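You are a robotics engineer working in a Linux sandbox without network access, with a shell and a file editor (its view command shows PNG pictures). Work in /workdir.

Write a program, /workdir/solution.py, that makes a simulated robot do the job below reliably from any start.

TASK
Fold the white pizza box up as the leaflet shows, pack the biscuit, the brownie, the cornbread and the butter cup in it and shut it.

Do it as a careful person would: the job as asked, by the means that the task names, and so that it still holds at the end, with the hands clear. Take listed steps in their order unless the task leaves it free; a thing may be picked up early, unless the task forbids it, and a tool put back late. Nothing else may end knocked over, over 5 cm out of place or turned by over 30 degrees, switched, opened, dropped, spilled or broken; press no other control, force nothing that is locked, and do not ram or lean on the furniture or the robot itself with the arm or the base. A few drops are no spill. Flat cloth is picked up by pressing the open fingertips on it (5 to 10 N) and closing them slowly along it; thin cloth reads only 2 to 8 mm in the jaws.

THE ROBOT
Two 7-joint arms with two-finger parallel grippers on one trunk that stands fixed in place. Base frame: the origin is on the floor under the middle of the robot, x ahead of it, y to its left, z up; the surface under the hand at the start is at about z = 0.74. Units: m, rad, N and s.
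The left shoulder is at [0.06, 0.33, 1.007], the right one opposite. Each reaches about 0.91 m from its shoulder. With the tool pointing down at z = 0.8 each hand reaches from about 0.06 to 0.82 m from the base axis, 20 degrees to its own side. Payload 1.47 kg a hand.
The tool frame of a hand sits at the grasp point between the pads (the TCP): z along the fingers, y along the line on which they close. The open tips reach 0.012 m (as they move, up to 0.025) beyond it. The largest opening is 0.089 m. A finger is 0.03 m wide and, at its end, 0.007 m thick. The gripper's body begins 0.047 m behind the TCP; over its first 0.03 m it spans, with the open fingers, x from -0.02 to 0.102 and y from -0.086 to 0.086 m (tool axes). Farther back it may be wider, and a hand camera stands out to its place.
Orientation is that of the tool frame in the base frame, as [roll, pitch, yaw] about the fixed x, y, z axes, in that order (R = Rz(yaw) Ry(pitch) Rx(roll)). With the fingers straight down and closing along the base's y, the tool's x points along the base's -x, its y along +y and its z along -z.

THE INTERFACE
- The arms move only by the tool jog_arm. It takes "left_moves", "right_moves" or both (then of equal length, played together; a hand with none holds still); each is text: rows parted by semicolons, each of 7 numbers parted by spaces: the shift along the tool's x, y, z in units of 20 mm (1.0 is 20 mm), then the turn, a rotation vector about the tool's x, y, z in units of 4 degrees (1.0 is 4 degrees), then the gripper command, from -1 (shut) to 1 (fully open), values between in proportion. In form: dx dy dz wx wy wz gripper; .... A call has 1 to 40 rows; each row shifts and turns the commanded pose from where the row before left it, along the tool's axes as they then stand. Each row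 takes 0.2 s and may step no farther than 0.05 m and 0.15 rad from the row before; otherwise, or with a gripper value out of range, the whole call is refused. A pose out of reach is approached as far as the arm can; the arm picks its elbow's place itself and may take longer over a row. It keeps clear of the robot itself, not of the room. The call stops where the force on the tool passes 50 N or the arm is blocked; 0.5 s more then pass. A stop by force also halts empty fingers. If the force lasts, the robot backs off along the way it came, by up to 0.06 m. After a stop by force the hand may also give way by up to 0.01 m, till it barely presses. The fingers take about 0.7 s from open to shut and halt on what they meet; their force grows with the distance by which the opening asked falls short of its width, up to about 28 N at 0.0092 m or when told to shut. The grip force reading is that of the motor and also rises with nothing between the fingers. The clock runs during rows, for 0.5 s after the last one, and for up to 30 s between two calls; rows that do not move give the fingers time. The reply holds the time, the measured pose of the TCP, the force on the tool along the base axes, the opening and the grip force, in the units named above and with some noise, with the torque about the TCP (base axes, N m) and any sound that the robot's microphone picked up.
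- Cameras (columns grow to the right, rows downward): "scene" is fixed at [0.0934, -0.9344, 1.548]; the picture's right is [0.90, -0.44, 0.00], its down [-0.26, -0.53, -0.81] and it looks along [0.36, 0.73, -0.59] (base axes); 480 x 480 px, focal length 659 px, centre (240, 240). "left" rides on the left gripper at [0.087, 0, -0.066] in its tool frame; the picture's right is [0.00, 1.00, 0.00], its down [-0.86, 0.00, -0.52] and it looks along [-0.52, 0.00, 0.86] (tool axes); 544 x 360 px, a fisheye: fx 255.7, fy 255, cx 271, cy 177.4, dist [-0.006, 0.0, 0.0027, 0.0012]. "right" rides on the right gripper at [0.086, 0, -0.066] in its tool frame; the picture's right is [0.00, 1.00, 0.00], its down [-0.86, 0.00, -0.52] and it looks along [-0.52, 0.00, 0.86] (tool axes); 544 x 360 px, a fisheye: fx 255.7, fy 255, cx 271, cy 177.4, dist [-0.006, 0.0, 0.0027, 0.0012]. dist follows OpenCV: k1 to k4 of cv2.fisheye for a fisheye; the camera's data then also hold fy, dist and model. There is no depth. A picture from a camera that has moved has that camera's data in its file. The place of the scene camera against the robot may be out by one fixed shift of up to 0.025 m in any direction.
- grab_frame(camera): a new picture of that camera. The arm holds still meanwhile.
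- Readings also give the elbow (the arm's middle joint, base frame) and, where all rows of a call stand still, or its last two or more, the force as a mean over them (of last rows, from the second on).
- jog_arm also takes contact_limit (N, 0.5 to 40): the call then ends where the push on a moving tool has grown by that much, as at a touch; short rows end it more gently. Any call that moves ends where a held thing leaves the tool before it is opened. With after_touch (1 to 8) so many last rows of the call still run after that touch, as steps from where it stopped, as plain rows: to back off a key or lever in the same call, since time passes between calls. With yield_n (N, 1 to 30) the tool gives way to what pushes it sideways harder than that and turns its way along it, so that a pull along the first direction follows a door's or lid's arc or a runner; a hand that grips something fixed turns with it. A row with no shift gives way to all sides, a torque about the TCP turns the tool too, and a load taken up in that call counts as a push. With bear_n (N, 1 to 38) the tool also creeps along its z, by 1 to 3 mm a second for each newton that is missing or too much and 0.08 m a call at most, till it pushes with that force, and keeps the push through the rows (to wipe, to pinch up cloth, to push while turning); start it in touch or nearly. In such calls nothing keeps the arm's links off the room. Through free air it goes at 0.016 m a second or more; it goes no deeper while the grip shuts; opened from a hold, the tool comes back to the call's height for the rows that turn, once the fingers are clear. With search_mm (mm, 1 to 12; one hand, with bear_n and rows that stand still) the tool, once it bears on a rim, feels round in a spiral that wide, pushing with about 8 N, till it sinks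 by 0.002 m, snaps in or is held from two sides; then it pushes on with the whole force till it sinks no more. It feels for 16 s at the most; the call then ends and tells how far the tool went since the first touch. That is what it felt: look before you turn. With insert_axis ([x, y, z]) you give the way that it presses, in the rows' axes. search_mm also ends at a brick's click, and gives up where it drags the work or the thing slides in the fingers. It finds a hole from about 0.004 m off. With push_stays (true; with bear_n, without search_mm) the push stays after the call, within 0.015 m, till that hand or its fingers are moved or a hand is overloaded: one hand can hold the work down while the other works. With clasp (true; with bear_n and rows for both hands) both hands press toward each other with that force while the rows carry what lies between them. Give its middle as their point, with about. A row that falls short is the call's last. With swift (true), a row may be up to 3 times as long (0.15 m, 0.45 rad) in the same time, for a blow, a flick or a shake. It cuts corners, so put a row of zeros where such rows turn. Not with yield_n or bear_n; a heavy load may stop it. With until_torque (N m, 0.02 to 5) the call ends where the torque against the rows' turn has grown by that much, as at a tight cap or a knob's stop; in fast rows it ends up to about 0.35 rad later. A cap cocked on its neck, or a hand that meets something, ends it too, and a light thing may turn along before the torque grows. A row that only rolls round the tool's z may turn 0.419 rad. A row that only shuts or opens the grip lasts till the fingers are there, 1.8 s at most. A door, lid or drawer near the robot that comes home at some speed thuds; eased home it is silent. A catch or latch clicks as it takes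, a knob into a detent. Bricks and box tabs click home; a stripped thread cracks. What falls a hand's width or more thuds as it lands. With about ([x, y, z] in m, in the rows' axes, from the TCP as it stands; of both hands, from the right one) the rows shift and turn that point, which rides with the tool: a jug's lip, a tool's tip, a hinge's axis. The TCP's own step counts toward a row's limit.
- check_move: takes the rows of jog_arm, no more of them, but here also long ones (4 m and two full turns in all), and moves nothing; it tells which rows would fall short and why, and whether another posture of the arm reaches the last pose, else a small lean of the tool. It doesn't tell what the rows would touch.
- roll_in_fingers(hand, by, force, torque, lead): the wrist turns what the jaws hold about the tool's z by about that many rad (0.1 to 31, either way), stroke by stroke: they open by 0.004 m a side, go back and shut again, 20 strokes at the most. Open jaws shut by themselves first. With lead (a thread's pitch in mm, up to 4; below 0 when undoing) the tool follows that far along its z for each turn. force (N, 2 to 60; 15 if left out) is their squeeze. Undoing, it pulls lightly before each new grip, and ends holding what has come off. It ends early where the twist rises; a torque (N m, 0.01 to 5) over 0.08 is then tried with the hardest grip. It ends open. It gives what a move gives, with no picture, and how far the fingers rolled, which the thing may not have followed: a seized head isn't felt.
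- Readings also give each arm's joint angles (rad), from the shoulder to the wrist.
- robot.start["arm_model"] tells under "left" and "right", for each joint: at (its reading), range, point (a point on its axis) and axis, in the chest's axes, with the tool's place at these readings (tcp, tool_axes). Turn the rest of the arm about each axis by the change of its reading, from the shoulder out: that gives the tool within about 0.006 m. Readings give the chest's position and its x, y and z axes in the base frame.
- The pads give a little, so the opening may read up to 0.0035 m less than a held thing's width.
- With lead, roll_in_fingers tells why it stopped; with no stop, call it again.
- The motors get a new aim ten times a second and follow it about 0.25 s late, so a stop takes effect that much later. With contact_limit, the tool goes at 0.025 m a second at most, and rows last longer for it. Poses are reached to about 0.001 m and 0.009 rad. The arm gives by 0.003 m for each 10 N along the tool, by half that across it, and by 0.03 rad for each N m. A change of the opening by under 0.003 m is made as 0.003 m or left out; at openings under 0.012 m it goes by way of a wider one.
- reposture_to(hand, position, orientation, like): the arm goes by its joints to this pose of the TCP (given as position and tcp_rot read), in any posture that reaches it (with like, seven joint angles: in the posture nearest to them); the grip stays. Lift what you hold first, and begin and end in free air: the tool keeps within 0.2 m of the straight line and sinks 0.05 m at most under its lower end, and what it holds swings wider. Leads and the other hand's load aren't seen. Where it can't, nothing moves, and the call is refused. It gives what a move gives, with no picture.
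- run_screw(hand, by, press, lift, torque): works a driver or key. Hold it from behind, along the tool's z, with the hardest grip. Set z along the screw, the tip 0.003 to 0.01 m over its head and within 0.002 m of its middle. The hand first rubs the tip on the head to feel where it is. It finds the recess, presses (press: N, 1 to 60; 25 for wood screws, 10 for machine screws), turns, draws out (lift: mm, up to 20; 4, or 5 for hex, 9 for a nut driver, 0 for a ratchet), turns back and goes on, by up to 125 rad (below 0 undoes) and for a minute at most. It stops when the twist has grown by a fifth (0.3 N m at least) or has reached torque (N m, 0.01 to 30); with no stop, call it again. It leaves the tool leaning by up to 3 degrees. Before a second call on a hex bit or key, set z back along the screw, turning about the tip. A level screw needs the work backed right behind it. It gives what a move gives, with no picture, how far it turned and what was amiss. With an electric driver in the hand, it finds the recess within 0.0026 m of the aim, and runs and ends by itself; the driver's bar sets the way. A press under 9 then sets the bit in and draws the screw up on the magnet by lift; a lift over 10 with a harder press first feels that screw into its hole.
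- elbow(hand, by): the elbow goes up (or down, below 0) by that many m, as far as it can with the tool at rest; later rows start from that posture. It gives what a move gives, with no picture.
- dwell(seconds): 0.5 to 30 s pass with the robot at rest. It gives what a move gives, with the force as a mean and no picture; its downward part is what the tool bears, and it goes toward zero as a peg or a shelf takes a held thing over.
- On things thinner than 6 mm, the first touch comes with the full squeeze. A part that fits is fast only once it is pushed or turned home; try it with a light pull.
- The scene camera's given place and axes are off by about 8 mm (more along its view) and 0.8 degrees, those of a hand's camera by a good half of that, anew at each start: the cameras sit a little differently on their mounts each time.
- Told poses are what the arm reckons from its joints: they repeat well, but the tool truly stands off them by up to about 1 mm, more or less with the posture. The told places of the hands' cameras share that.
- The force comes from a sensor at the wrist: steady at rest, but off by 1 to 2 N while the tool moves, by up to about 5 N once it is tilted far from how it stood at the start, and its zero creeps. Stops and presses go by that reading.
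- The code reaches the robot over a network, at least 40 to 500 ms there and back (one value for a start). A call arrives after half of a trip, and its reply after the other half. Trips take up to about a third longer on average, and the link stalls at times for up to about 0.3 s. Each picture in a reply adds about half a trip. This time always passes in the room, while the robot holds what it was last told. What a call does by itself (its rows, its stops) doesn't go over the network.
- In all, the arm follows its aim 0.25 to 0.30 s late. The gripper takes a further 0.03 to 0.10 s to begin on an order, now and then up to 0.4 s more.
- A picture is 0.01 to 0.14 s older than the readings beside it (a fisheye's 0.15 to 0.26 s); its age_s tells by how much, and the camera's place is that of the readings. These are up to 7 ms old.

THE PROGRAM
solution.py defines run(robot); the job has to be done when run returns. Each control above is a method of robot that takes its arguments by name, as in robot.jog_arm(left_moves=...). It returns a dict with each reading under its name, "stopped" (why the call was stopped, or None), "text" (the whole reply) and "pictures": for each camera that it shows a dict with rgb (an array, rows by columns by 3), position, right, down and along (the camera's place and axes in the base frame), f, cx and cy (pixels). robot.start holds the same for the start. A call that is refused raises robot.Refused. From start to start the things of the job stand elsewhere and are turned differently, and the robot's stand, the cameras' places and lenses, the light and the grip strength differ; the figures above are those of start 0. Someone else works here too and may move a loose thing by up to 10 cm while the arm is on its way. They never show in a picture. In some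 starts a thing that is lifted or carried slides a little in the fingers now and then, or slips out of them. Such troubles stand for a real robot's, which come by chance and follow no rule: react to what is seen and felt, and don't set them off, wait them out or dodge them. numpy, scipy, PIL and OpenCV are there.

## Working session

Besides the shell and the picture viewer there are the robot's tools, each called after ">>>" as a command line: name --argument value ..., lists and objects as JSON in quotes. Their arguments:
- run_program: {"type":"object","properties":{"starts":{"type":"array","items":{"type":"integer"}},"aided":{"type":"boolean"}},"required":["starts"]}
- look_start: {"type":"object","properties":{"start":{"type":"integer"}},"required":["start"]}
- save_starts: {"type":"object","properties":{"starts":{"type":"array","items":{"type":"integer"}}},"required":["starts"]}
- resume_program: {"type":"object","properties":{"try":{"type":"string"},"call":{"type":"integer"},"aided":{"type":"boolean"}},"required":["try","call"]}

Start 0 reads:
time: 0.0
left_position: [0.3727, 0.2741, 1.0813]
left_tcp_rot: [-3.142, -0.002, -3.14]
left_wrist_force: [0.0, 0.0, 0.0]
left_moment: [0.0, 0.0, 0.0]
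left_gripper_width: 0.0888
left_grasp_force: 0.0
left_joint angles: [0.913, -0.654, -0.511, 2.201, -0.302, 1.534, -2.635]
left_elbow: [-0.0059, 0.4581, 1.2671]
right_position: [0.448, -0.1147, 1.0448]
right_tcp_rot: [-3.141, 0.0, 3.142]
right_wrist_force: [0.0, 0.0, 0.0]
right_moment: [0.0, 0.0, 0.0]
right_gripper_width: 0.0888
right_grasp_force: 0.0
right_joint angles: [0.62, -0.12, -0.106, 1.948, -0.012, 1.314, -2.625]
right_elbow: [0.0771, -0.3249, 1.3041]
chest position: [0.0, -0.0003, 1.0069]
chest axes: [[1.0, -0.0002, 0.0], [0.0002, 1.0, 0.0], [0.0, 0.0, 1.0]]
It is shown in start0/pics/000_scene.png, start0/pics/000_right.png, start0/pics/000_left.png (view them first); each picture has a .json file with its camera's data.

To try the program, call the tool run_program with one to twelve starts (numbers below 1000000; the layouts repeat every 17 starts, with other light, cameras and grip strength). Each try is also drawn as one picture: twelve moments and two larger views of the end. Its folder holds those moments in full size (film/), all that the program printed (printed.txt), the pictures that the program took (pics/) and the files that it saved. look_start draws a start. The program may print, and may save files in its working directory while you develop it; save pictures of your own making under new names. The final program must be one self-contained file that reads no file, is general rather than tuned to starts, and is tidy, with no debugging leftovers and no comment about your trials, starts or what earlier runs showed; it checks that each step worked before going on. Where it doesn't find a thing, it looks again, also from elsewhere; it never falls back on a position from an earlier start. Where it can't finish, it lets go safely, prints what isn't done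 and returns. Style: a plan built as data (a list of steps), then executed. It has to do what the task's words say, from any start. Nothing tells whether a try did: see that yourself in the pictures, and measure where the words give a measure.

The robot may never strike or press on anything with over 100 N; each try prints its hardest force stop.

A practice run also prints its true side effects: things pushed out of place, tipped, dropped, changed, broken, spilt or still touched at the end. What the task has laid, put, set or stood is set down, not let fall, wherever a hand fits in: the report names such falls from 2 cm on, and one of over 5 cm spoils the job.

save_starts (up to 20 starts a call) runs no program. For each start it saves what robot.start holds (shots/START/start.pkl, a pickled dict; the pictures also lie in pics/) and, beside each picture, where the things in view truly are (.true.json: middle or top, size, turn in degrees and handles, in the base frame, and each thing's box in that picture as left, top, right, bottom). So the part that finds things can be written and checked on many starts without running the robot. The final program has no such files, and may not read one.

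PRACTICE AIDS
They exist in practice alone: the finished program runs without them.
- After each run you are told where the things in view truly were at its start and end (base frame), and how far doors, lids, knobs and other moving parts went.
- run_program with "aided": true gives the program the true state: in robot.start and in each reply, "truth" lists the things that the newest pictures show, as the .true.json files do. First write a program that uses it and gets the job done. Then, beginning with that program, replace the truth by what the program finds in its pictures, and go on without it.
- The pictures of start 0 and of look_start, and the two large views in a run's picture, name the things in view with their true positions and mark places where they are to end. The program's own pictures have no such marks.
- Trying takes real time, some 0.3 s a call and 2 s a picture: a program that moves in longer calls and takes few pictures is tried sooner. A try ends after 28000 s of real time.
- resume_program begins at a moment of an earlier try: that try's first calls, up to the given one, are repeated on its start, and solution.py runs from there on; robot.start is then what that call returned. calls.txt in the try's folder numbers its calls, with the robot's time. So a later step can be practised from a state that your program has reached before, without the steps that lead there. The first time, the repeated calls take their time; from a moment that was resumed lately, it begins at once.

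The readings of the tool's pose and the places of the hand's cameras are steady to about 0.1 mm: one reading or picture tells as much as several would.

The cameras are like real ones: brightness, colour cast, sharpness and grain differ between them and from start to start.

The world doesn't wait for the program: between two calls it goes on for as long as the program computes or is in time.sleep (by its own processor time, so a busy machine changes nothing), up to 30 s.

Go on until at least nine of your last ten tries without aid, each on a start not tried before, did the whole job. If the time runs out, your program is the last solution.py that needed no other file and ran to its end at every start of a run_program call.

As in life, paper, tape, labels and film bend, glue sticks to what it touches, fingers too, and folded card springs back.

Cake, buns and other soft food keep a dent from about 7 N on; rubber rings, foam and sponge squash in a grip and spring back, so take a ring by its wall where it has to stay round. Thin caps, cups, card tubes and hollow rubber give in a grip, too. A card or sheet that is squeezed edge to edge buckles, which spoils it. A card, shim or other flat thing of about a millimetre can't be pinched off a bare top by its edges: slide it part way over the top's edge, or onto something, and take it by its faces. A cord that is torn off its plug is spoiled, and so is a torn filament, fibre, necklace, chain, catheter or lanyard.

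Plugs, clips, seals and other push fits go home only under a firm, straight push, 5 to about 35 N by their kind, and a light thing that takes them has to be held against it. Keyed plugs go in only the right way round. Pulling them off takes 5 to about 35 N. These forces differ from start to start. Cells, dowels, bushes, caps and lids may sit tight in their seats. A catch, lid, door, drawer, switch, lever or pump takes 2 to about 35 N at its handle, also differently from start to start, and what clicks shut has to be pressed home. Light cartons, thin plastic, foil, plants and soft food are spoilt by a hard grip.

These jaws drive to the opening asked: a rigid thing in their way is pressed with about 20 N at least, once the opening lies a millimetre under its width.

```bash
cd /workdir && ls -laR . | head -50 && cat start0/pics/*.json; nproc; python3 -c "import cv2, scipy, numpy; print(cv2.__version__, scipy.__version__, numpy.__version__)"
```

```text
.:
total 16
drwxr-xr-x  4 agent agent 4096 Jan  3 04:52 .
drwxr-xr-x 22 root  root  4096 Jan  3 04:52 ..
drwxr-xr-x  2 agent agent 4096 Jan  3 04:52 pics
drwxr-xr-x  3 agent agent 4096 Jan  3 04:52 start0

./pics:
total 8
drwxr-xr-x 2 agent agent 4096 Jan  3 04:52 .
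drwxr-xr-x 4 agent agent 4096 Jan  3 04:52 ..

./start0:
total 12
drwxr-xr-x 3 agent agent 4096 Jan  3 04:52 .
drwxr-xr-x 4 agent agent 4096 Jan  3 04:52 ..
drwxr-xr-x 2 agent agent 4096 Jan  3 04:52 pics

./start0/pics:
total 936
drwxr-xr-x 2 agent agent   4096 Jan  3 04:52 .
drwxr-xr-x 3 agent agent   4096 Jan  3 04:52 ..
-rw-r--r-- 1 agent agent    268 Jan  1  1970 000_left.json
-rw-r--r-- 1 agent agent 270073 Jan  1  1970 000_left.png
-rw-r--r-- 1 agent agent    265 Jan  1  1970 000_right.json
-rw-r--r-- 1 agent agent 280466 Jan  1  1970 000_right.png
-rw-r--r-- 1 agent agent    197 Jan  1  1970 000_scene.json
-rw-r--r-- 1 agent agent 383055 Jan  1  1970 000_scene.png
{"position": [0.2859, 0.2739, 1.1476], "right": [-0.0008, 1.0, -0.0022], "down": [0.8572, 0.0018, 0.515], "along": [0.5151, -0.0015, -0.8572], "f": 255.7, "cx": 271.0, "cy": 177.4, "fy": 255.0, "dist": [-0.006, 0.0, 0.0027, 0.0012], "model": "fisheye", "age_s": 0.165}{"position": [0.3596, -0.1134, 1.1104], "right": [-0.0, 1.0, -0.0015], "down": [0.8566, 0.0008, 0.516], "along": [0.516, -0.0012, -0.8566], "f": 255.7, "cx": 271.0, "cy": 177.4, "fy": 255.0, "dist": [-0.006, 0.0, 0.0027, 0.0012], "model": "fisheye", "age_s": 0.171}{"position": [0.0934, -0.9344, 1.548], "right": [0.8971, -0.4419, 0.0], "down": [-0.2591, -0.5259, -0.8101], "along": [0.358, 0.7267, -0.5863], "f": 659.4, "cx": 240.0, "cy": 240.0, "age_s": 0.106}2
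4.12.0 1.16.1 2.3.5
```

View /workdir/start0/pics/000_scene.png

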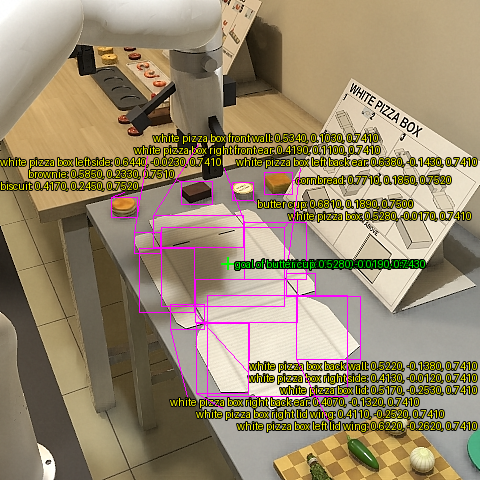

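View /workdir/start0/pics/000_right.png

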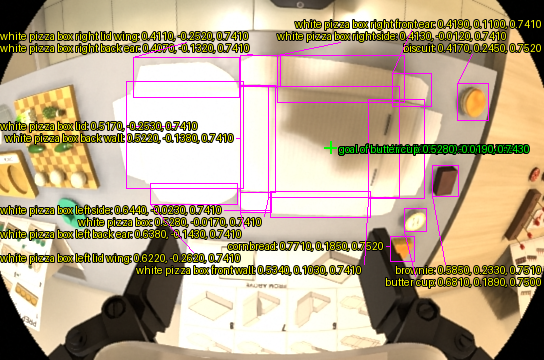

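View /workdir/start0/pics/000_left.png

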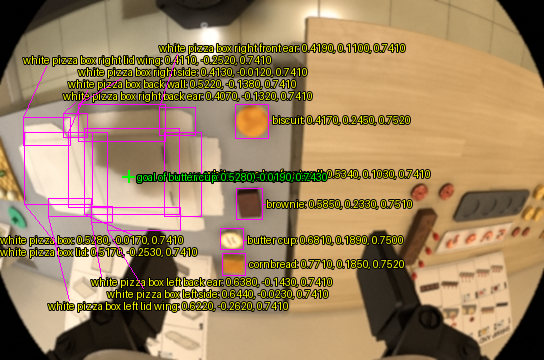

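>>> save_starts --starts '[0,1,2,3,4,5,6,7,8,9,10,11,12,13,14,15,16]'

```text
shots/0: start.pkl, pics/000_scene.true.json, pics/000_right.true.json, pics/000_left.true.json
shots/1: start.pkl, pics/000_scene.true.json, pics/000_right.true.json, pics/000_left.true.json
shots/2: start.pkl, pics/000_scene.true.json, pics/000_right.true.json, pics/000_left.true.json
shots/3: start.pkl, pics/000_scene.true.json, pics/000_right.true.json, pics/000_left.true.json
shots/4: start.pkl, pics/000_scene.true.json, pics/000_right.true.json, pics/000_left.true.json
shots/5: start.pkl, pics/000_scene.true.json, pics/000_right.true.json, pics/000_left.true.json
shots/6: start.pkl, pics/000_scene.true.json, pics/000_right.true.json, pics/000_left.true.json
shots/7: start.pkl, pics/000_scene.true.json, pics/000_right.true.json, pics/000_left.true.json
shots/8: start.pkl, pics/000_scene.true.json, pics/000_right.true.json, pics/000_left.true.json
shots/9: start.pkl, pics/000_scene.true.json, pics/000_right.true.json, pics/000_left.true.json
shots/10: start.pkl, pics/000_scene.true.json, pics/000_right.true.json, pics/000_left.true.json
shots/11: start.pkl, pics/000_scene.true.json, pics/000_right.true.json, pics/000_left.true.json
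shots/12: start.pkl, pics/000_scene.true.json, pics/000_right.true.json, pics/000_left.true.json
shots/13: start.pkl, pics/000_scene.true.json, pics/000_right.true.json, pics/000_left.true.json
shots/14: start.pkl, pics/000_scene.true.json, pics/000_right.true.json, pics/000_left.true.json
shots/15: start.pkl, pics/000_scene.true.json, pics/000_right.true.json, pics/000_left.true.json
shots/16: start.pkl, pics/000_scene.true.json, pics/000_right.true.json, pics/000_left.true.json
```

```bash
cd /workdir && ls -R shots/0 && python3 -c "
import json,pickle
for c in ['scene']:
    d=json.load(open(f'shots/0/pics/000_{c}.true.json'))
    if isinstance(d,dict):
        for k,v in d.items():
            if isinstance(v,list):
                print(k)
                for x in v: print('  ',x)
            else: print(k,v)
    else:
        for x in d: print(x)
s=pickle.load(open('shots/0/start.pkl','rb'))
for k,v in s.items():
    if k=='pictures':
        for c,p in v.items(): print(c,{a:(b if a!='rgb' else b.shape) for a,b in p.items()})
    else: print(k,repr(v))
"
```

```text
shots/0:
pics
start.pkl

shots/0/pics:
000_left.json
000_left.png
000_left.true.json
000_right.json
000_right.png
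000_right.true.json
000_scene.json
000_scene.png
000_scene.true.json
time_s 0.0
things
   {'name': 'white pizza box', 'centre': [0.528, -0.017, 0.741], 'size': [0.183, 0.193, 0.003], 'yaw': 177.0, 'tilt': 0, 'foot_top_z': [0.74, 0.743], 'box': [161, 227, 284, 306]}
   {'name': 'biscuit', 'centre': [0.417, 0.245, 0.752], 'size': [0.054, 0.053, 0.024], 'yaw': -11.0, 'tilt': 0, 'foot_top_z': [0.74, 0.764], 'box': [111, 197, 137, 217]}
   {'name': 'white pizza box inside', 'top': [0.528, -0.019, 0.743], 'size': [0.156, 0.156], 'yaw': 177.0}
   {'name': 'brownie', 'centre': [0.585, 0.233, 0.751], 'size': [0.058, 0.042, 0.022], 'yaw': 6.0, 'tilt': 0, 'foot_top_z': [0.74, 0.762], 'box': [181, 181, 212, 204]}
   {'name': 'cornbread', 'centre': [0.771, 0.185, 0.752], 'size': [0.052, 0.052, 0.024], 'yaw': 85.0, 'tilt': 0, 'foot_top_z': [0.74, 0.764], 'box': [264, 172, 292, 194]}
   {'name': 'butter cup', 'centre': [0.681, 0.189, 0.75], 'size': [0.048, 0.048, 0.021], 'yaw': 15.0, 'tilt': 0, 'foot_top_z': [0.74, 0.761], 'box': [232, 182, 253, 200]}
   {'name': 'white pizza box right back ear', 'centre': [0.407, -0.132, 0.741], 'handles': [[0.41, -0.153, 0.741]], 'moves': 'turns', 'axis': [-1.0, 0.05, 0.0], 'pivot': [0.408, -0.105, 0.741], 'now': 0.0, 'shut_open': [90.0, 0.0], 'box': [170, 304, 204, 329]}
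   {'name': 'white pizza box back wall', 'centre': [0.522, -0.138, 0.741], 'moves': 'turns', 'axis': [-1.0, 0.05, 0.0], 'pivot': [0.523, -0.114, 0.741], 'now': -0.0, 'shut_open': [90.0, 0.0], 'box': [195, 279, 297, 322]}
   {'name': 'white pizza box right side', 'centre': [0.413, -0.012, 0.741], 'moves': 'turns', 'axis': [0.05, 1.0, 0.0], 'pivot': [0.437, -0.013, 0.741], 'now': 0.0, 'shut_open': [90.0, 0.0], 'box': [139, 248, 194, 312]}
   {'name': 'white pizza box right lid wing', 'centre': [0.411, -0.252, 0.741], 'handles': [[0.397, -0.262, 0.741]], 'moves': 'turns', 'axis': [0.05, 1.0, 0.0], 'pivot': [0.43, -0.249, 0.741], 'now': 0.0, 'shut_open': [90.0, 0.0], 'box': [196, 323, 248, 393]}
   {'name': 'white pizza box lid', 'centre': [0.517, -0.253, 0.741], 'moves': 'turns', 'axis': [-1.0, 0.05, 0.0], 'pivot': [0.521, -0.162, 0.741], 'now': 0.0, 'shut_open': [90.0, 0.0], 'box': [207, 295, 347, 396]}
   {'name': 'white pizza box left back ear', 'centre': [0.638, -0.143, 0.741], 'handles': [[0.627, -0.163, 0.741]], 'moves': 'turns', 'axis': [-1.0, 0.05, 0.0], 'pivot': [0.64, -0.116, 0.741], 'now': 0.0, 'shut_open': [90.0, 0.0], 'box': [286, 273, 315, 296]}
   {'name': 'white pizza box left side', 'centre': [0.644, -0.023, 0.741], 'moves': 'turns', 'axis': [-0.05, -1.0, 0.0], 'pivot': [0.619, -0.022, 0.741], 'now': 0.0, 'shut_open': [90.0, 0.0], 'box': [244, 222, 306, 279]}
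   {'name': 'white pizza box right front ear', 'centre': [0.419, 0.11, 0.741], 'handles': [[0.424, 0.133, 0.741]], 'moves': 'turns', 'axis': [1.0, -0.05, 0.0], 'pivot': [0.416, 0.081, 0.741], 'now': -0.0, 'shut_open': [90.0, 0.0], 'box': [134, 232, 160, 253]}
   {'name': 'white pizza box left lid wing', 'centre': [0.622, -0.262, 0.741], 'handles': [[0.635, -0.273, 0.741]], 'moves': 'turns', 'axis': [-0.05, -1.0, 0.0], 'pivot': [0.604, -0.258, 0.741], 'now': 0.0, 'shut_open': [90.0, 0.0], 'box': [296, 296, 360, 359]}
   {'name': 'white pizza box front wall', 'centre': [0.534, 0.103, 0.741], 'moves': 'turns', 'axis': [1.0, -0.05, 0.0], 'pivot': [0.533, 0.079, 0.741], 'now': -0.0, 'shut_open': [90.0, 0.0], 'box': [153, 215, 243, 247]}
stopped None
text 'time: 0.0\nleft_position: [0.3727, 0.2741, 1.0813]\nleft_tcp_rot: [-3.142, -0.002, -3.14]\nleft_wrist_force: [0.0, 0.0, 0.0]\nleft_moment: [0.0, 0.0, 0.0]\nleft_gripper_width: 0.0888\nleft_grasp_force: 0.0\nleft_joint angles: [0.913, -0.654, -0.511, 2.201, -0.302, 1.534, -2.635]\nleft_elbow: [-0.0059, 0.4581, 1.2671]\nright_position: [0.448, -0.1147, 1.0448]\nright_tcp_rot: [-3.141, 0.0, 3.142]\nright_wrist_force: [0.0, 0.0, 0.0]\nright_moment: [0.0, 0.0, 0.0]\nright_gripper_width: 0.0888\nright_grasp_force: 0.0\nright_joint angles: [0.62, -0.12, -0.106, 1.948, -0.012, 1.314, -2.625]\nright_elbow: [0.0771, -0.3249, 1.3041]\nchest position: [0.0, -0.0003, 1.0069]\nchest axes: [[1.0, -0.0002, 0.0], [0.0002, 1.0, 0.0], [0.0, 0.0, 1.0]]'
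time 0.0
left_position [0.3727, 0.2741, 1.0813]
left_tcp_rot [-3.142, -0.002, -3.14]
left_wrist_force [0.0, 0.0, 0.0]
left_moment [0.0, 0.0, 0.0]
left_gripper_width 0.0888
left_grasp_force 0.0
left_joint angles [0.913, -0.654, -0.511, 2.201, -0.302, 1.534, -2.635]
left_elbow [-0.0059, 0.4581, 1.2671]
right_position [0.448, -0.1147, 1.0448]
right_tcp_rot [-3.141, 0.0, 3.142]
right_wrist_force [0.0, 0.0, 0.0]
right_moment [0.0, 0.0, 0.0]
right_gripper_width 0.0888
right_grasp_force 0.0
right_joint angles [0.62, -0.12, -0.106, 1.948, -0.012, 1.314, -2.625]
right_elbow [0.0771, -0.3249, 1.3041]
chest position [0.0, -0.0003, 1.0069]
chest axes [[1.0, -0.0002, 0.0], [0.0002, 1.0, 0.0], [0.0, 0.0, 1.0]]
scene {'position': array([ 0.0934, -0.9344,  1.548 ]), 'right': array([ 0.8971, -0.4419,  0.    ]), 'down': array([-0.2591, -0.5259, -0.8101]), 'along': array([ 0.358 ,  0.7267, -0.5863]), 'f': 659.4, 'cx': 240.0, 'cy': 240.0, 'age_s': 0.106, 'rgb': (480, 480, 3)}
right {'position': array([ 0.3596, -0.1134,  1.1104]), 'right': array([-0.    ,  1.    , -0.0015]), 'down': array([8.566e-01, 8.000e-04, 5.160e-01]), 'along': array([ 0.516 , -0.0012, -0.8566]), 'f': 255.7, 'cx': 271.0, 'cy': 177.4, 'fy': 255.0, 'dist': array([-0.006 ,  0.    ,  0.0027,  0.0012]), 'model': 'fisheye', 'age_s': 0.171, 'rgb': (360, 544, 3)}
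left {'position': array([0.2859, 0.2739, 1.1476]), 'right': array([-8.0e-04,  1.0e+00, -2.2e-03]), 'down': array([0.8572, 0.0018, 0.515 ]), 'along': array([ 0.5151, -0.0015, -0.8572]), 'f': 255.7, 'cx': 271.0, 'cy': 177.4, 'fy': 255.0, 'dist': array([-0.006 ,  0.    ,  0.0027,  0.0012]), 'model': 'fisheye', 'age_s': 0.165, 'rgb': (360, 544, 3)}
arm_model {'left': {'at': [0.91211, -0.65415, -0.51138, 2.20034, -0.30124, 1.53362, -2.63545], 'range': [[-3.05433, 3.05433], [-2.02458, 2.05949], [-3.05433, 3.05433], [-0.05236, 3.15905], [-3.05433, 3.05433], [-1.65806, 3.10669], [-3.05433, 3.05433]], 'point': [[0.06, 0.33, 0.0], [0.06, 0.33, 0.0], [-0.0491, 0.471, 0.2325], [-0.0066, 0.458, 0.2604], [0.3066, 0.3112, 0.3212], [0.3066, 0.3112, 0.3212], [0.373, 0.2744, 0.2241]], 'axis': [[0.0, 0.0, -1.0], [0.7908, 0.6121, 0.0], [0.3725, -0.4812, -0.7935], [0.4519, 0.8409, -0.2978], [-0.8745, 0.4835, 0.0382], [0.4838, 0.8752, -0.0013], [0.0015, 0.0007, 1.0]], 'slides': [False, False, False, False, False, False, False], 'tcp': [0.3727, 0.2743, 0.0743], 'tool_axes': [[-1.0, -0.0011, 0.0015], [-0.0011, 1.0, -0.0007], [-0.0015, -0.0007, -1.0]]}, 'right': {'at': [0.61942, -0.12043, -0.10594, 1.94796, -0.01292, 1.31406, -2.6241], 'range': [[-3.05433, 3.05433], [-2.02458, 2.05949], [-3.05433, 3.05433], [-0.05236, 3.15905], [-3.05433, 3.05433], [-1.65806, 3.10669], [-3.05433, 3.05433]], 'point': [[0.06, -0.33, 0.0], [0.06, -0.33, 0.0], [0.0314, -0.3504, 0.2909], [0.0768, -0.3249, 0.2971], [0.3823, -0.1521, 0.2849], [0.3823, -0.1521, 0.2849], [0.4482, -0.1145, 0.1878]], 'axis': [[0.0, 0.0, 1.0], [-0.5806, 0.8142, 0.0], [-0.0977, -0.0697, 0.9928], [-0.4919, 0.8706, 0.0127], [0.8404, 0.4785, -0.2546], [-0.4948, 0.869, 0.0001], [-0.0006, -0.0002, -1.0]], 'slides': [False, False, False, False, False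, False, False], 'tcp': [0.4481, -0.1145, 0.038], 'tool_axes': [[-1.0, -0.0001, 0.0006], [-0.0001, 1.0, -0.0002], [-0.0006, -0.0002, -1.0]]}}
```

```bash
cd /workdir && mkdir -p tmp && python3 -c "
import cv2,numpy as np
a=cv2.imread('shots/0/pics/000_scene.png'); cv2.imwrite('tmp/a.png',cv2.resize(a,None,fx=2.5,fy=2.5,interpolation=cv2.INTER_CUBIC))
a=cv2.imread('shots/0/pics/000_right.png'); cv2.imwrite('tmp/b.png',cv2.resize(a,None,fx=2.5,fy=2.5,interpolation=cv2.INTER_CUBIC))
ims=[cv2.imread(f'shots/{i}/pics/000_scene.png') for i in range(1,17)]
cv2.imwrite('tmp/c.png',np.vstack([np.hstack(ims[i*4:i*4+4]) for i in range(4)]))
"
python3 -c "
import json,pickle
for i in range(17):
    T={}
    for c in ['scene','left','right']:
        for x in json.load(open(f'/workdir/shots/{i}/pics/000_{c}.true.json'))['things']: T[x['name']]=x
    s=pickle.load(open(f'/workdir/shots/{i}/start.pkl','rb'))
    print(i,s['left_position'],s['right_position'],s['chest position'],s['pictures']['scene']['position'])
    for n,x in T.items():
        if 'size' in x and 'centre' in x: print('    ',n,x['centre'],x['size'],x['yaw'])
"
```

```text
0 [0.3727, 0.2741, 1.0813] [0.448, -0.1147, 1.0448] [0.0, -0.0003, 1.0069] [ 0.0934 -0.9344  1.548 ]
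     white pizza box [0.528, -0.017, 0.741] [0.183, 0.193, 0.003] 177.0
     biscuit [0.417, 0.245, 0.752] [0.054, 0.053, 0.024] -11.0
     brownie [0.585, 0.233, 0.751] [0.058, 0.042, 0.022] 6.0
     cornbread [0.771, 0.185, 0.752] [0.052, 0.052, 0.024] 85.0
     butter cup [0.681, 0.189, 0.75] [0.048, 0.048, 0.021] 15.0
1 [0.4336, 0.1627, 1.0406] [0.4097, -0.2151, 1.0643] [0.0, -0.0, 1.0071] [ 0.2125 -0.7098  1.5719]
     white pizza box [0.519, -0.238, 0.741] [0.183, 0.193, 0.003] -167.0
     biscuit [0.406, 0.048, 0.752] [0.054, 0.053, 0.024] 104.0
     brownie [0.486, 0.056, 0.751] [0.058, 0.042, 0.022] -100.0
     cornbread [0.65, 0.106, 0.752] [0.052, 0.052, 0.024] 122.0
     butter cup [0.727, -0.006, 0.75] [0.048, 0.048, 0.021] -13.0
     sausage slice [0.566, 0.395, 0.745] [0.042, 0.04, 0.01] 60.0
2 [0.444, 0.1301, 1.0363] [0.4458, -0.3121, 1.0319] [0.0, -0.0001, 1.0071] [ 0.3153 -0.9166  1.365 ]
     white pizza box [0.638, -0.263, 0.741] [0.183, 0.193, 0.003] 158.0
     biscuit [0.587, 0.02, 0.752] [0.054, 0.053, 0.024] -105.0
     brownie [0.509, -0.076, 0.751] [0.058, 0.042, 0.022] 92.0
     cornbread [0.69, 0.026, 0.752] [0.052, 0.052, 0.024] -103.0
     butter cup [0.823, 0.029, 0.75] [0.048, 0.048, 0.021] -9.0
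3 [0.4465, 0.3746, 1.0689] [0.3864, -0.062, 1.0777] [-0.0001, -0.0001, 1.007] [-0.0725 -0.8951  1.5624]
     white pizza box [0.481, 0.019, 0.741] [0.183, 0.193, 0.003] -173.0
     biscuit [0.331, 0.182, 0.752] [0.054, 0.053, 0.024] -37.0
     brownie [0.483, 0.279, 0.751] [0.058, 0.042, 0.022] 165.0
     cornbread [0.682, 0.19, 0.752] [0.052, 0.052, 0.024] 49.0
     butter cup [0.404, 0.271, 0.75] [0.048, 0.048, 0.021] -17.0
     sausage slice [0.516, 0.595, 0.745] [0.042, 0.04, 0.01] 60.0
4 [0.4468, 0.1203, 1.0011] [0.4705, -0.2081, 1.0026] [0.0002, 0.0, 1.0071] [ 0.3645 -0.8343  1.4698]
     white pizza box [0.641, -0.22, 0.741] [0.183, 0.193, 0.003] -174.0
     biscuit [0.491, 0.078, 0.752] [0.054, 0.053, 0.024] -39.0
     brownie [0.598, 0.11, 0.751] [0.058, 0.042, 0.022] -68.0
     cornbread [0.761, 0.054, 0.752] [0.052, 0.052, 0.024] -98.0
     butter cup [0.882, 0.089, 0.75] [0.048, 0.048, 0.021] -74.0
5 [0.4395, 0.1441, 1.0473] [0.4336, -0.162, 1.0061] [-0.0, 0.0001, 1.0071] [ 0.1689 -0.6412  1.6097]
     white pizza box [0.546, -0.208, 0.741] [0.183, 0.193, 0.003] 159.0
     biscuit [0.464, 0.107, 0.752] [0.054, 0.053, 0.024] 69.0
     brownie [0.688, 0.01, 0.751] [0.058, 0.042, 0.022] -129.0
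     cornbread [0.871, 0.097, 0.752] [0.052, 0.052, 0.024] 62.0
     butter cup [0.753, 0.095, 0.75] [0.048, 0.048, 0.021] -29.0
6 [0.384, 0.0777, 1.0771] [0.4523, -0.2417, 0.9786] [-0.0001, -0.0001, 1.0069] [ 0.0657 -1.2608  1.5508]
     white pizza box [0.553, -0.237, 0.741] [0.183, 0.193, 0.003] -179.0
     biscuit [0.346, -0.074, 0.752] [0.054, 0.053, 0.024] -74.0
     brownie [0.353, 0.058, 0.751] [0.058, 0.042, 0.022] -129.0
     cornbread [0.517, 0.037, 0.752] [0.052, 0.052, 0.024] 78.0
     butter cup [0.673, -0.015, 0.75] [0.048, 0.048, 0.021] 46.0
7 [0.4287, 0.1739, 1.0483] [0.5061, -0.2968, 0.9846] [-0.0, -0.0001, 1.007] [0.463  0.4446 1.5194]
     white pizza box [0.539, -0.199, 0.741] [0.183, 0.193, 0.003] -173.0
     biscuit [0.362, 0.042, 0.752] [0.054, 0.053, 0.024] -5.0
     brownie [0.566, 0.069, 0.751] [0.058, 0.042, 0.022] 75.0
     cornbread [0.655, 0.039, 0.752] [0.052, 0.052, 0.024] -110.0
     butter cup [0.784, 0.098, 0.75] [0.048, 0.048, 0.021] 9.0
8 [0.4356, 0.1548, 0.988] [0.5439, -0.1993, 0.9796] [-0.0001, 0.0002, 1.0071] [0.1934 0.1735 2.0217]
     white pizza box [0.455, -0.169, 0.741] [0.183, 0.193, 0.003] 156.0
     biscuit [0.653, 0.131, 0.752] [0.054, 0.053, 0.024] 86.0
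     brownie [0.465, 0.108, 0.751] [0.058, 0.042, 0.022] -85.0
     cornbread [0.686, 0.045, 0.752] [0.052, 0.052, 0.024] -51.0
     butter cup [0.399, 0.071, 0.75] [0.048, 0.048, 0.021] 87.0
     leaflet [0.797, -0.254, 0.873] [0.42, 0.193, 0.265] -98.0
9 [0.4472, 0.1204, 1.0389] [0.4023, -0.2299, 1.0502] [-0.0, -0.0001, 1.007] [ 0.1353 -0.8168  1.3265]
     white pizza box [0.572, -0.25, 0.741] [0.183, 0.193, 0.003] 171.0
     biscuit [0.495, 0.035, 0.752] [0.054, 0.053, 0.024] 25.0
     brownie [0.638, 0.008, 0.751] [0.058, 0.042, 0.022] 81.0
     cornbread [0.733, 0.001, 0.752] [0.052, 0.052, 0.024] -173.0
     butter cup [0.826, 0.038, 0.75] [0.048, 0.048, 0.021] 12.0
10 [0.4008, 0.2306, 1.0502] [0.5311, -0.1659, 0.9722] [-0.0001, 0.0001, 1.0068] [ 0.4637 -0.7919  1.3981]
     white pizza box [0.62, -0.101, 0.741] [0.183, 0.193, 0.003] -178.0
     biscuit [0.494, 0.133, 0.752] [0.054, 0.053, 0.024] 109.0
     brownie [0.57, 0.14, 0.751] [0.058, 0.042, 0.022] -98.0
     cornbread [0.708, 0.151, 0.752] [0.052, 0.052, 0.024] -53.0
     butter cup [0.812, 0.116, 0.75] [0.048, 0.048, 0.021] 121.0
11 [0.4022, 0.2297, 1.0495] [0.4497, -0.1081, 0.9846] [0.0, 0.0002, 1.007] [ 0.0752 -0.9829  1.6551]
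     white pizza box [0.547, -0.102, 0.741] [0.183, 0.193, 0.003] 143.0
     biscuit [0.612, 0.192, 0.752] [0.054, 0.053, 0.024] -134.0
     brownie [0.406, 0.199, 0.751] [0.058, 0.042, 0.022] 51.0
     cornbread [0.706, 0.193, 0.752] [0.052, 0.052, 0.024] -120.0
     butter cup [0.499, 0.2, 0.75] [0.048, 0.048, 0.021] -22.0
12 [0.4178, 0.1985, 1.0656] [0.4412, -0.1382, 1.0341] [-0.0001, -0.0001, 1.0069] [ 0.0997 -0.6632  1.4817]
     white pizza box [0.442, -0.111, 0.741] [0.183, 0.193, 0.003] 172.0
     biscuit [0.334, 0.171, 0.752] [0.054, 0.053, 0.024] 3.0
     brownie [0.406, 0.145, 0.751] [0.058, 0.042, 0.022] -83.0
     cornbread [0.542, 0.133, 0.752] [0.052, 0.052, 0.024] -110.0
     butter cup [0.642, 0.151, 0.75] [0.048, 0.048, 0.021] 132.0
13 [0.4512, 0.2029, 1.0596] [0.4225, -0.1886, 1.0206] [0.0, -0.0001, 1.0069] [ 0.1678 -1.1125  1.4695]
     white pizza box [0.615, -0.146, 0.741] [0.183, 0.193, 0.003] 166.0
     biscuit [0.527, 0.085, 0.752] [0.054, 0.053, 0.024] 82.0
     brownie [0.62, 0.09, 0.751] [0.058, 0.042, 0.022] -99.0
     cornbread [0.716, 0.095, 0.752] [0.052, 0.052, 0.024] -80.0
     butter cup [0.791, 0.078, 0.75] [0.048, 0.048, 0.021] -4.0
14 [0.4403, 0.1423, 1.0059] [0.4171, -0.2971, 1.0161] [0.0001, 0.0001, 1.007] [ 0.3441 -0.8872  1.4486]
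     white pizza box [0.494, -0.236, 0.741] [0.183, 0.193, 0.003] 158.0
     biscuit [0.405, 0.048, 0.752] [0.054, 0.053, 0.024] 52.0
     brownie [0.612, 0.018, 0.751] [0.058, 0.042, 0.022] -138.0
     cornbread [0.498, 0.029, 0.752] [0.052, 0.052, 0.024] 30.0
     butter cup [0.723, -0.051, 0.75] [0.048, 0.048, 0.021] -170.0
15 [0.4255, 0.1826, 1.0155] [0.4259, -0.1812, 1.0613] [0.0001, 0.0, 1.007] [ 0.4079 -0.686   1.6408]
     white pizza box [0.617, -0.198, 0.741] [0.183, 0.193, 0.003] -173.0
     biscuit [0.469, 0.028, 0.752] [0.054, 0.053, 0.024] 31.0
     brownie [0.583, 0.158, 0.751] [0.058, 0.042, 0.022] 46.0
     cornbread [0.615, 0.06, 0.752] [0.052, 0.052, 0.024] -80.0
     butter cup [0.699, 0.097, 0.75] [0.048, 0.048, 0.021] 126.0
     sausage slice [0.616, 0.445, 0.745] [0.042, 0.04, 0.01] 60.0
16 [0.4163, 0.2022, 1.0664] [0.542, -0.2278, 0.9723] [0.0001, 0.0, 1.0069] [0.4352 0.3149 1.5924]
     white pizza box [0.595, -0.142, 0.741] [0.183, 0.193, 0.003] 161.0
     biscuit [0.451, 0.064, 0.752] [0.054, 0.053, 0.024] -117.0
     brownie [0.671, 0.101, 0.751] [0.058, 0.042, 0.022] 62.0
     cornbread [0.582, 0.133, 0.752] [0.052, 0.052, 0.024] 124.0
     butter cup [0.779, 0.148, 0.75] [0.048, 0.048, 0.021] 54.0
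```

View /workdir/tmp/a.png

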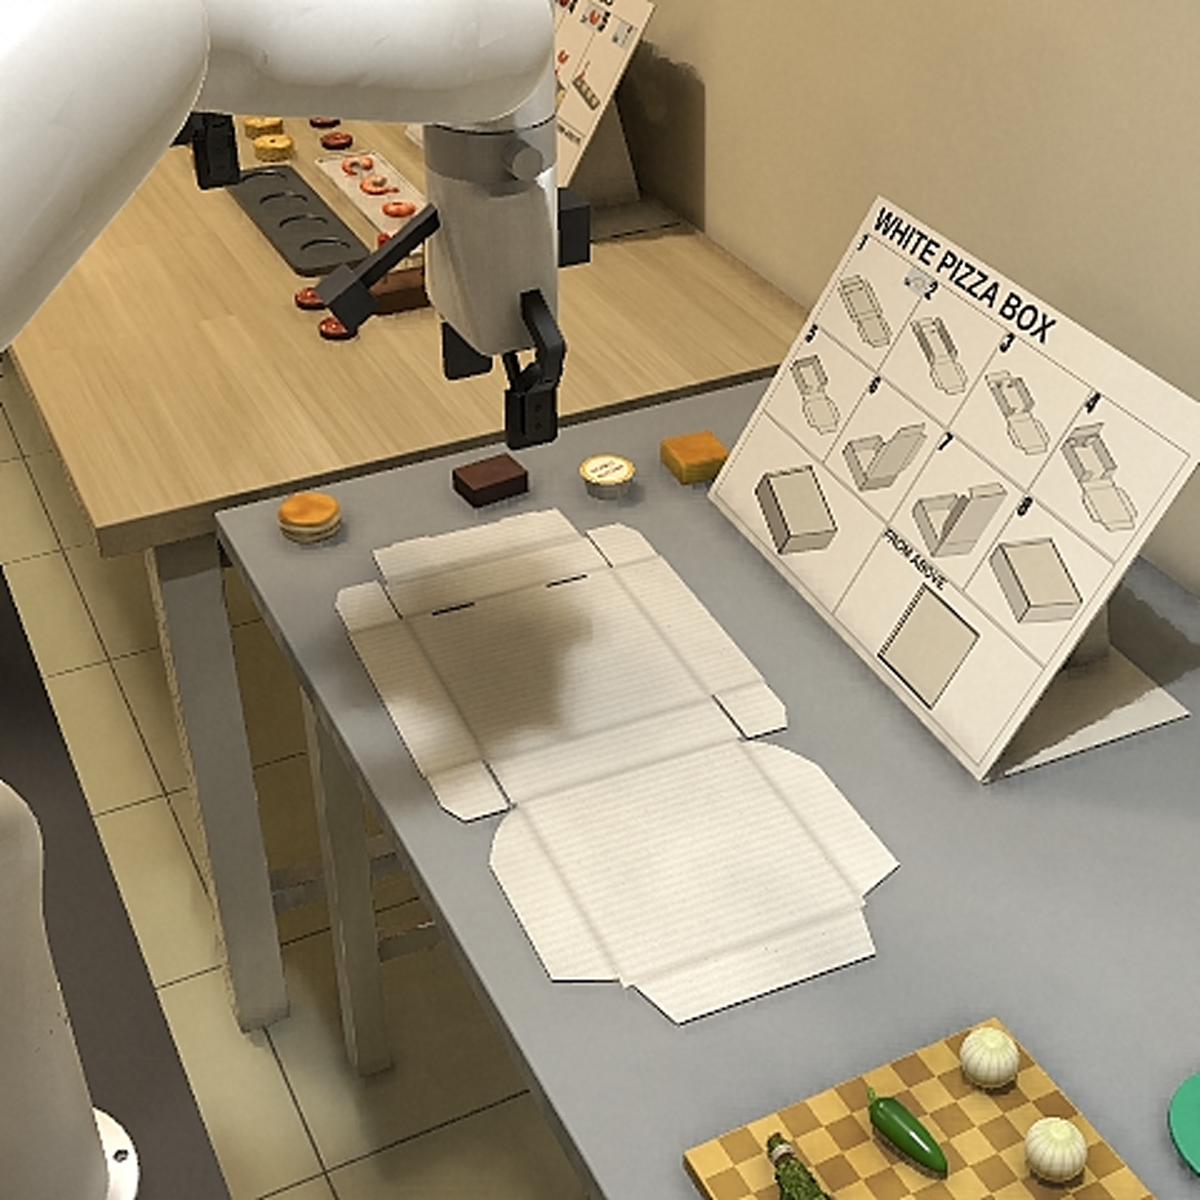

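View /workdir/tmp/b.png

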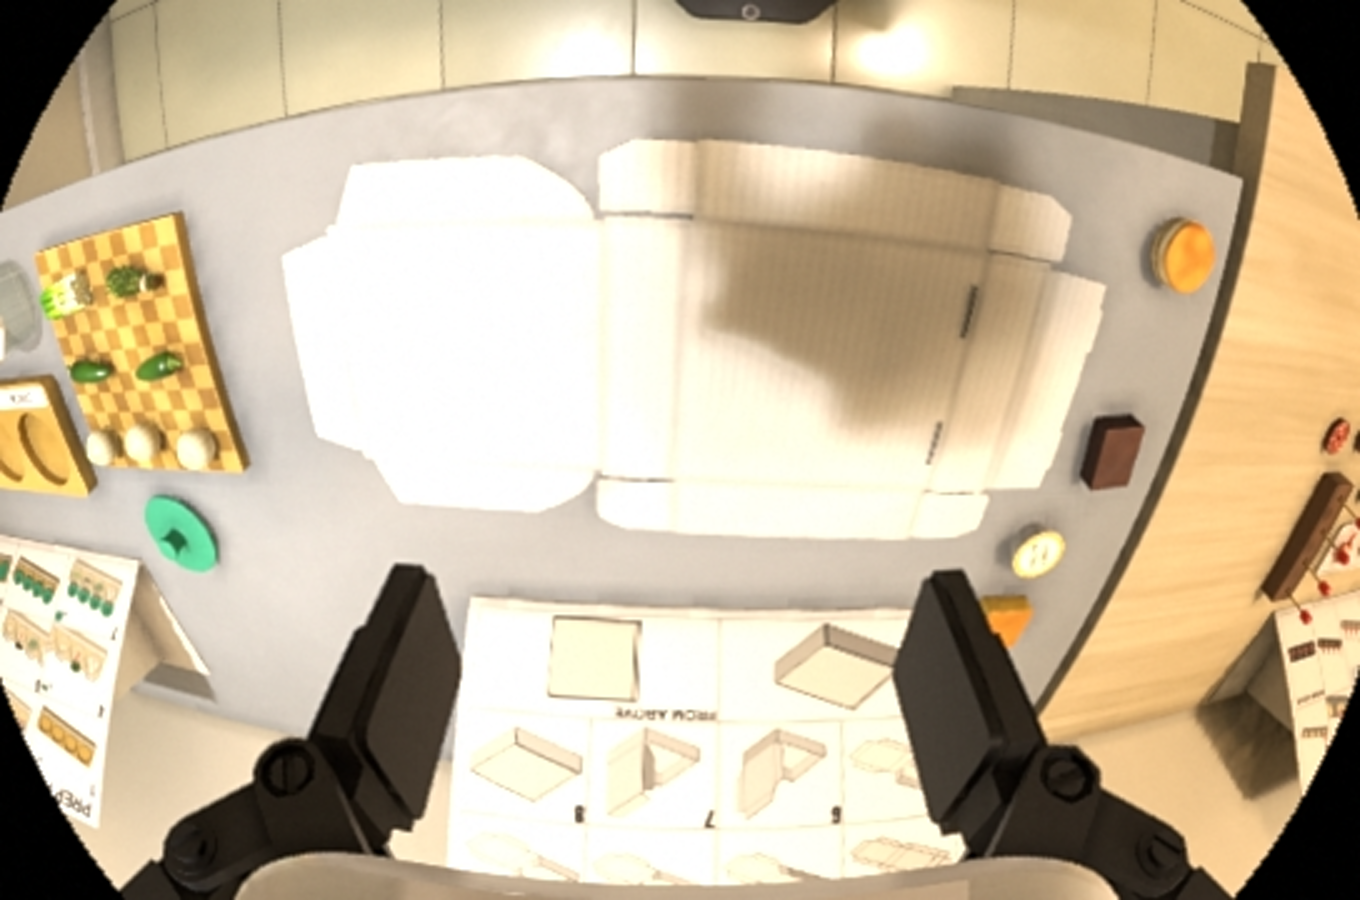

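View /workdir/tmp/c.png

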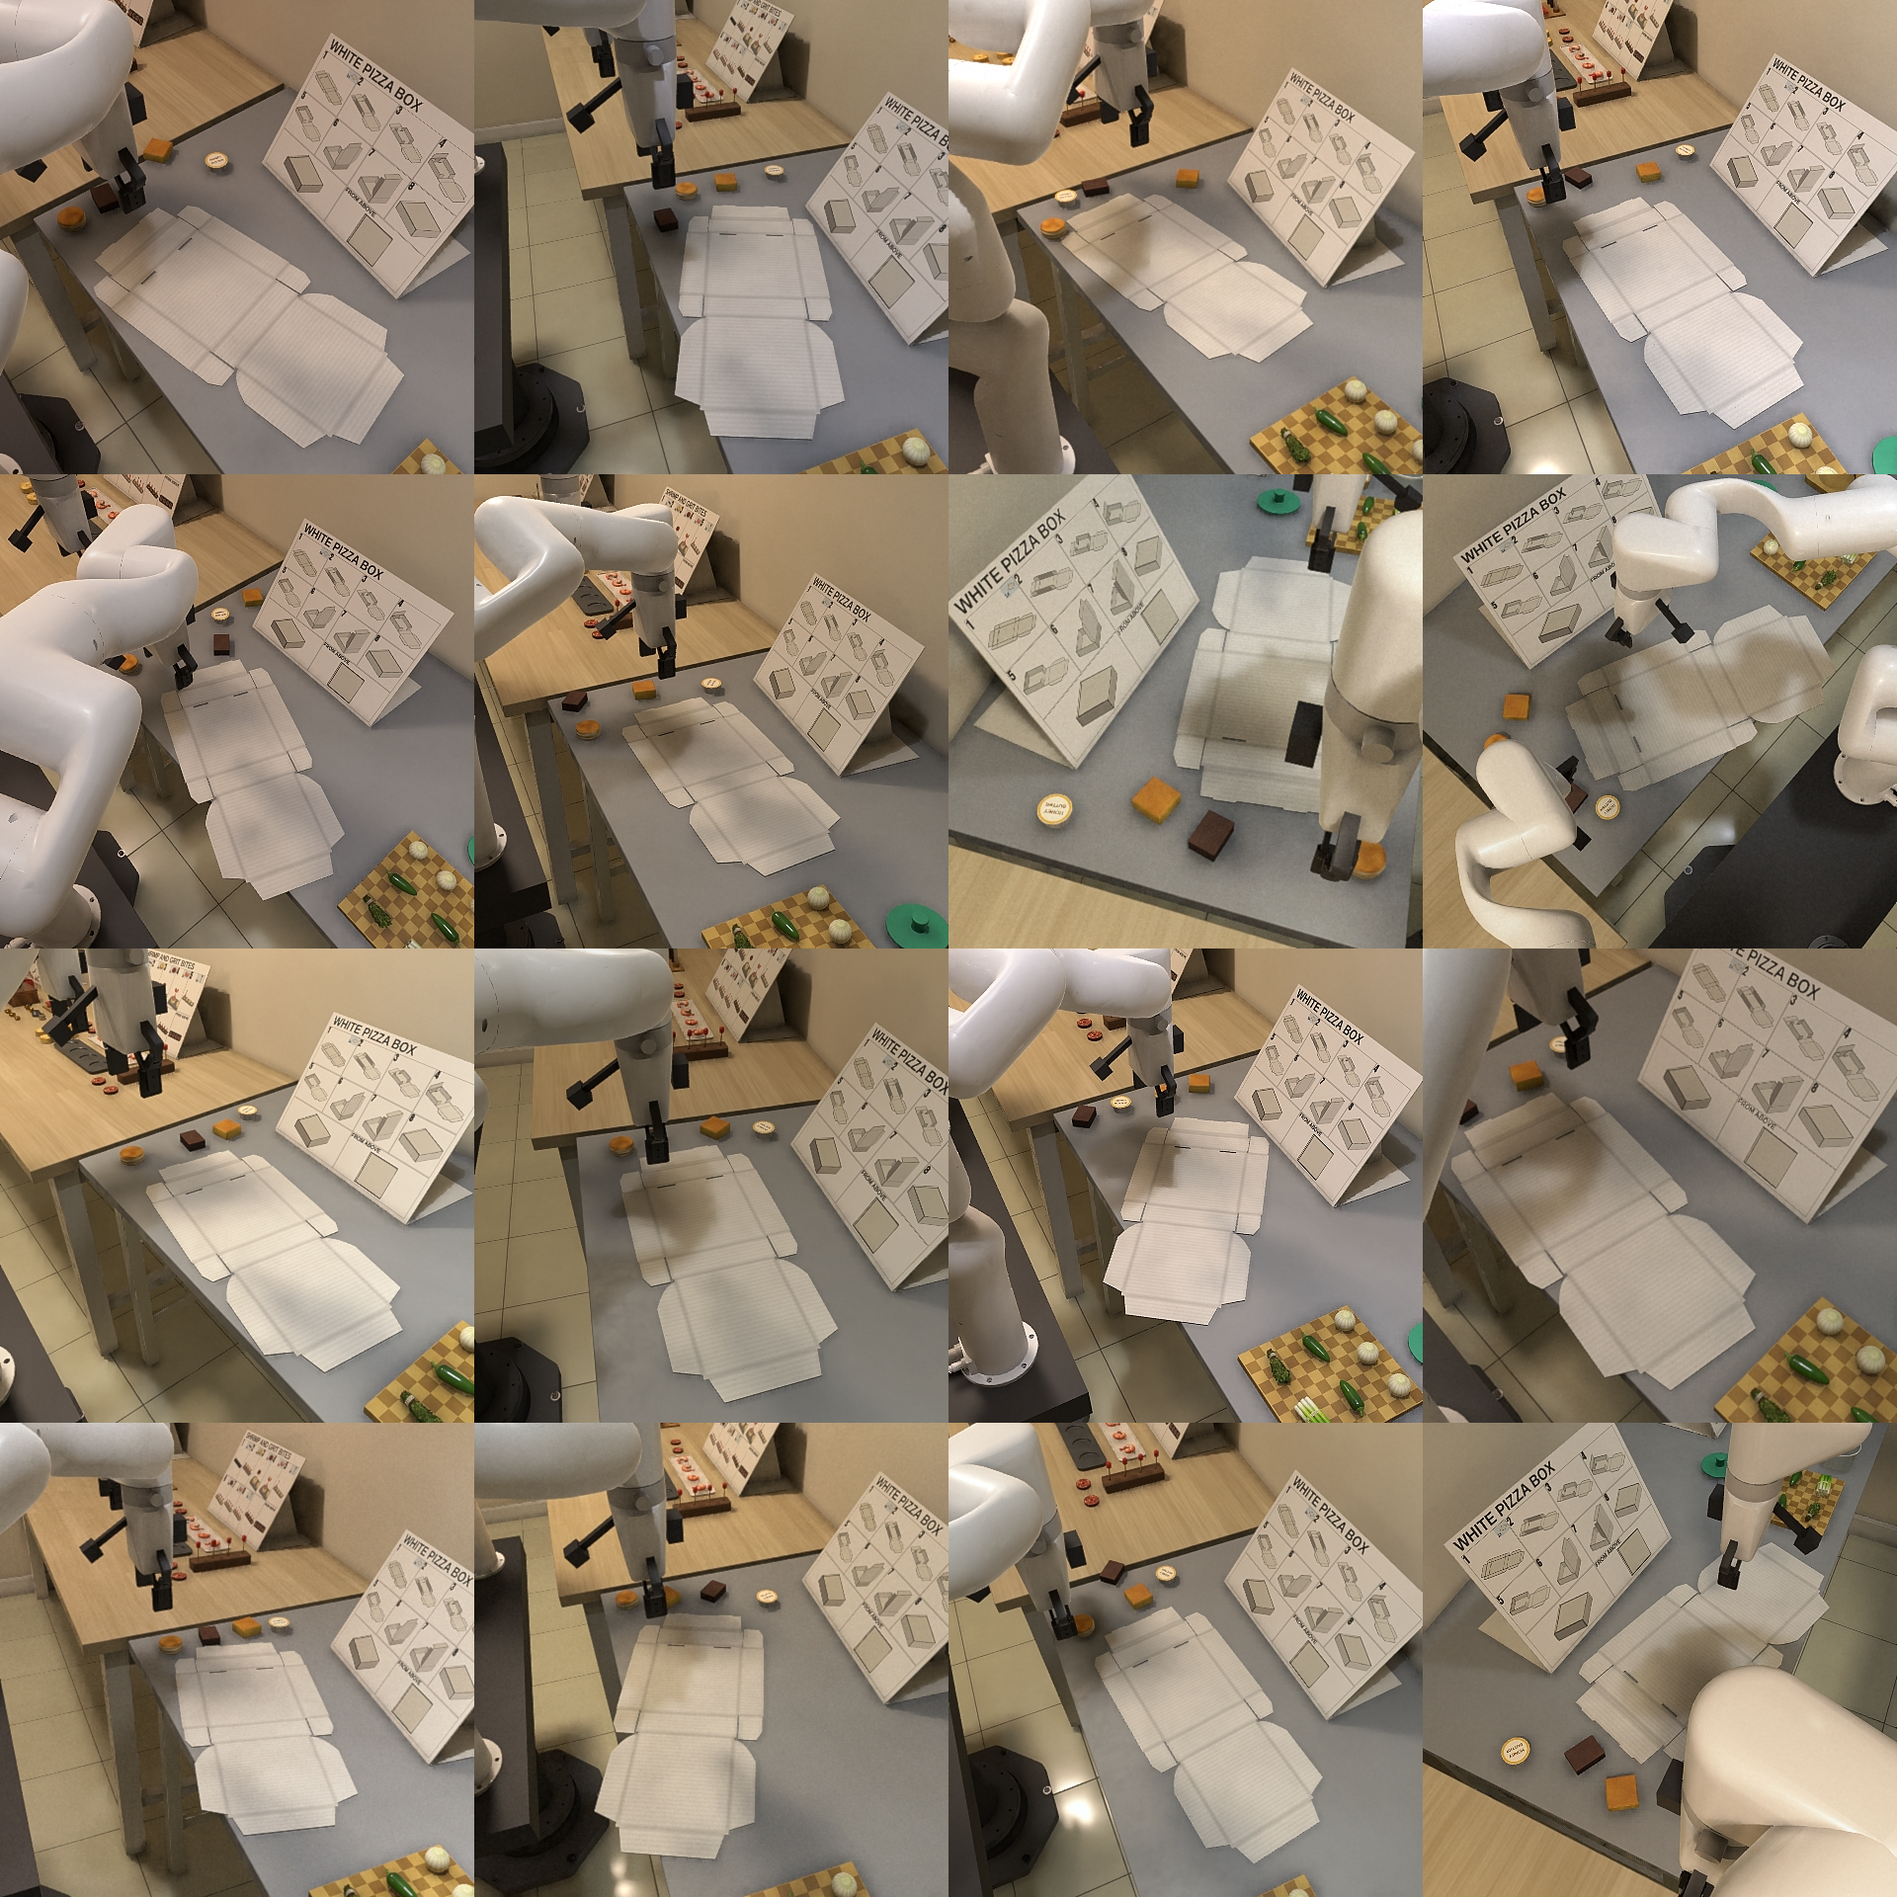

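```bash
mkdir -p /workdir/dev && cd /workdir && cat > dev/lib0.py <<'EOF'
import numpy as np, cv2, pickle, time
from scipy.spatial.transform import Rotation as Rot
np.set_printoptions(precision=4, suppress=True, linewidth=200)
def unit(v):
    v=np.asarray(v,float); return v/np.linalg.norm(v)
def frame(z,x=None,y=None):
    z=unit(z)
    if x is not None:
        x=np.asarray(x,float); x=unit(x-z*(x@z)); y=np.cross(z,x)
    else:
        y=np.asarray(y,float); y=unit(y-z*(y@z)); x=np.cross(y,z)
    return np.column_stack([x,y,z])
class Bot:
    def __init__(s,robot):
        s.r=robot; s.last=dict(robot.start); s.g={'left':1.,'right':1.}
    def pose(s,h):
        return np.array(s.last[h+'_position']),Rot.from_euler('xyz',s.last[h+'_tcp_rot']).as_matrix()
    def move(s,h,p,R=None,g=None,step=0.04,**kw):
        p0,R0=s.pose(h)
        if R is None:R=R0
        if g is not None: s.g[h]=g
        w=Rot.from_matrix(R0.T@R).as_rotvec()
        n=int(max(1,np.ceil(np.linalg.norm(p-p0)/step),np.ceil(np.linalg.norm(w)/0.14)))
        rows=[]
        for i in range(n):
            Ri=R0@Rot.from_rotvec(w*i/n).as_matrix()
            d=Ri.T@(np.array(p)-p0)/n/0.02
            rows.append(' '.join('%.4f'%v for v in [*d,*(np.degrees(w/n)/4),s.g[h]]))
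        for i in range(0,n,40):
            o=s.r.jog_arm(**{h+'_moves':';'.join(rows[i:i+40])},**kw)
            s.last.update(o)
            if o['stopped']: break
        print(h,'->',np.array(p),'got',s.pose(h)[0],o['stopped'],list(o['pictures']) if 'pictures' in o else None)
        return o
EOF
cat > dev/e1.py <<'EOF'
def run(robot):
    b=Bot(robot)
    print([k for k in dir(robot) if not k.startswith('_')])
    for t in robot.start['truth']: print(t)
    pics=[]
    def snap(c):
        o=robot.grab_frame(camera=c); pics.append(o); return o
    o=b.move('right',[0.66,0.02,0.98],frame([0.45,0,-1],y=[0,1,0]))
    print(o['text']); print(o.keys())
    o=snap('right'); print(o['text']); print(o.keys())
    for t in o['truth']: print(t)
    for y in [0.08,-0.04,-0.16]:
        o=b.move('right',[0.76,y,1.0],frame([1,0,-1],y=[0,1,0]))
        snap('right')
    b.move('right',[0.55,-0.25,0.9],frame([0,0,-1],y=[0,1,0])); snap('right')
    b.move('right',[0.55,-0.1,0.85],frame([0,0,-1],y=[0,1,0])); snap('right')
    b.move('right',[0.55,0.08,0.85],frame([0,0,-1],y=[0,1,0])); snap('right'); snap('left')
    pickle.dump(pics,open('pics.pkl','wb'))
EOF
cat dev/lib0.py dev/e1.py > solution.py
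```

```text
(no output)
```

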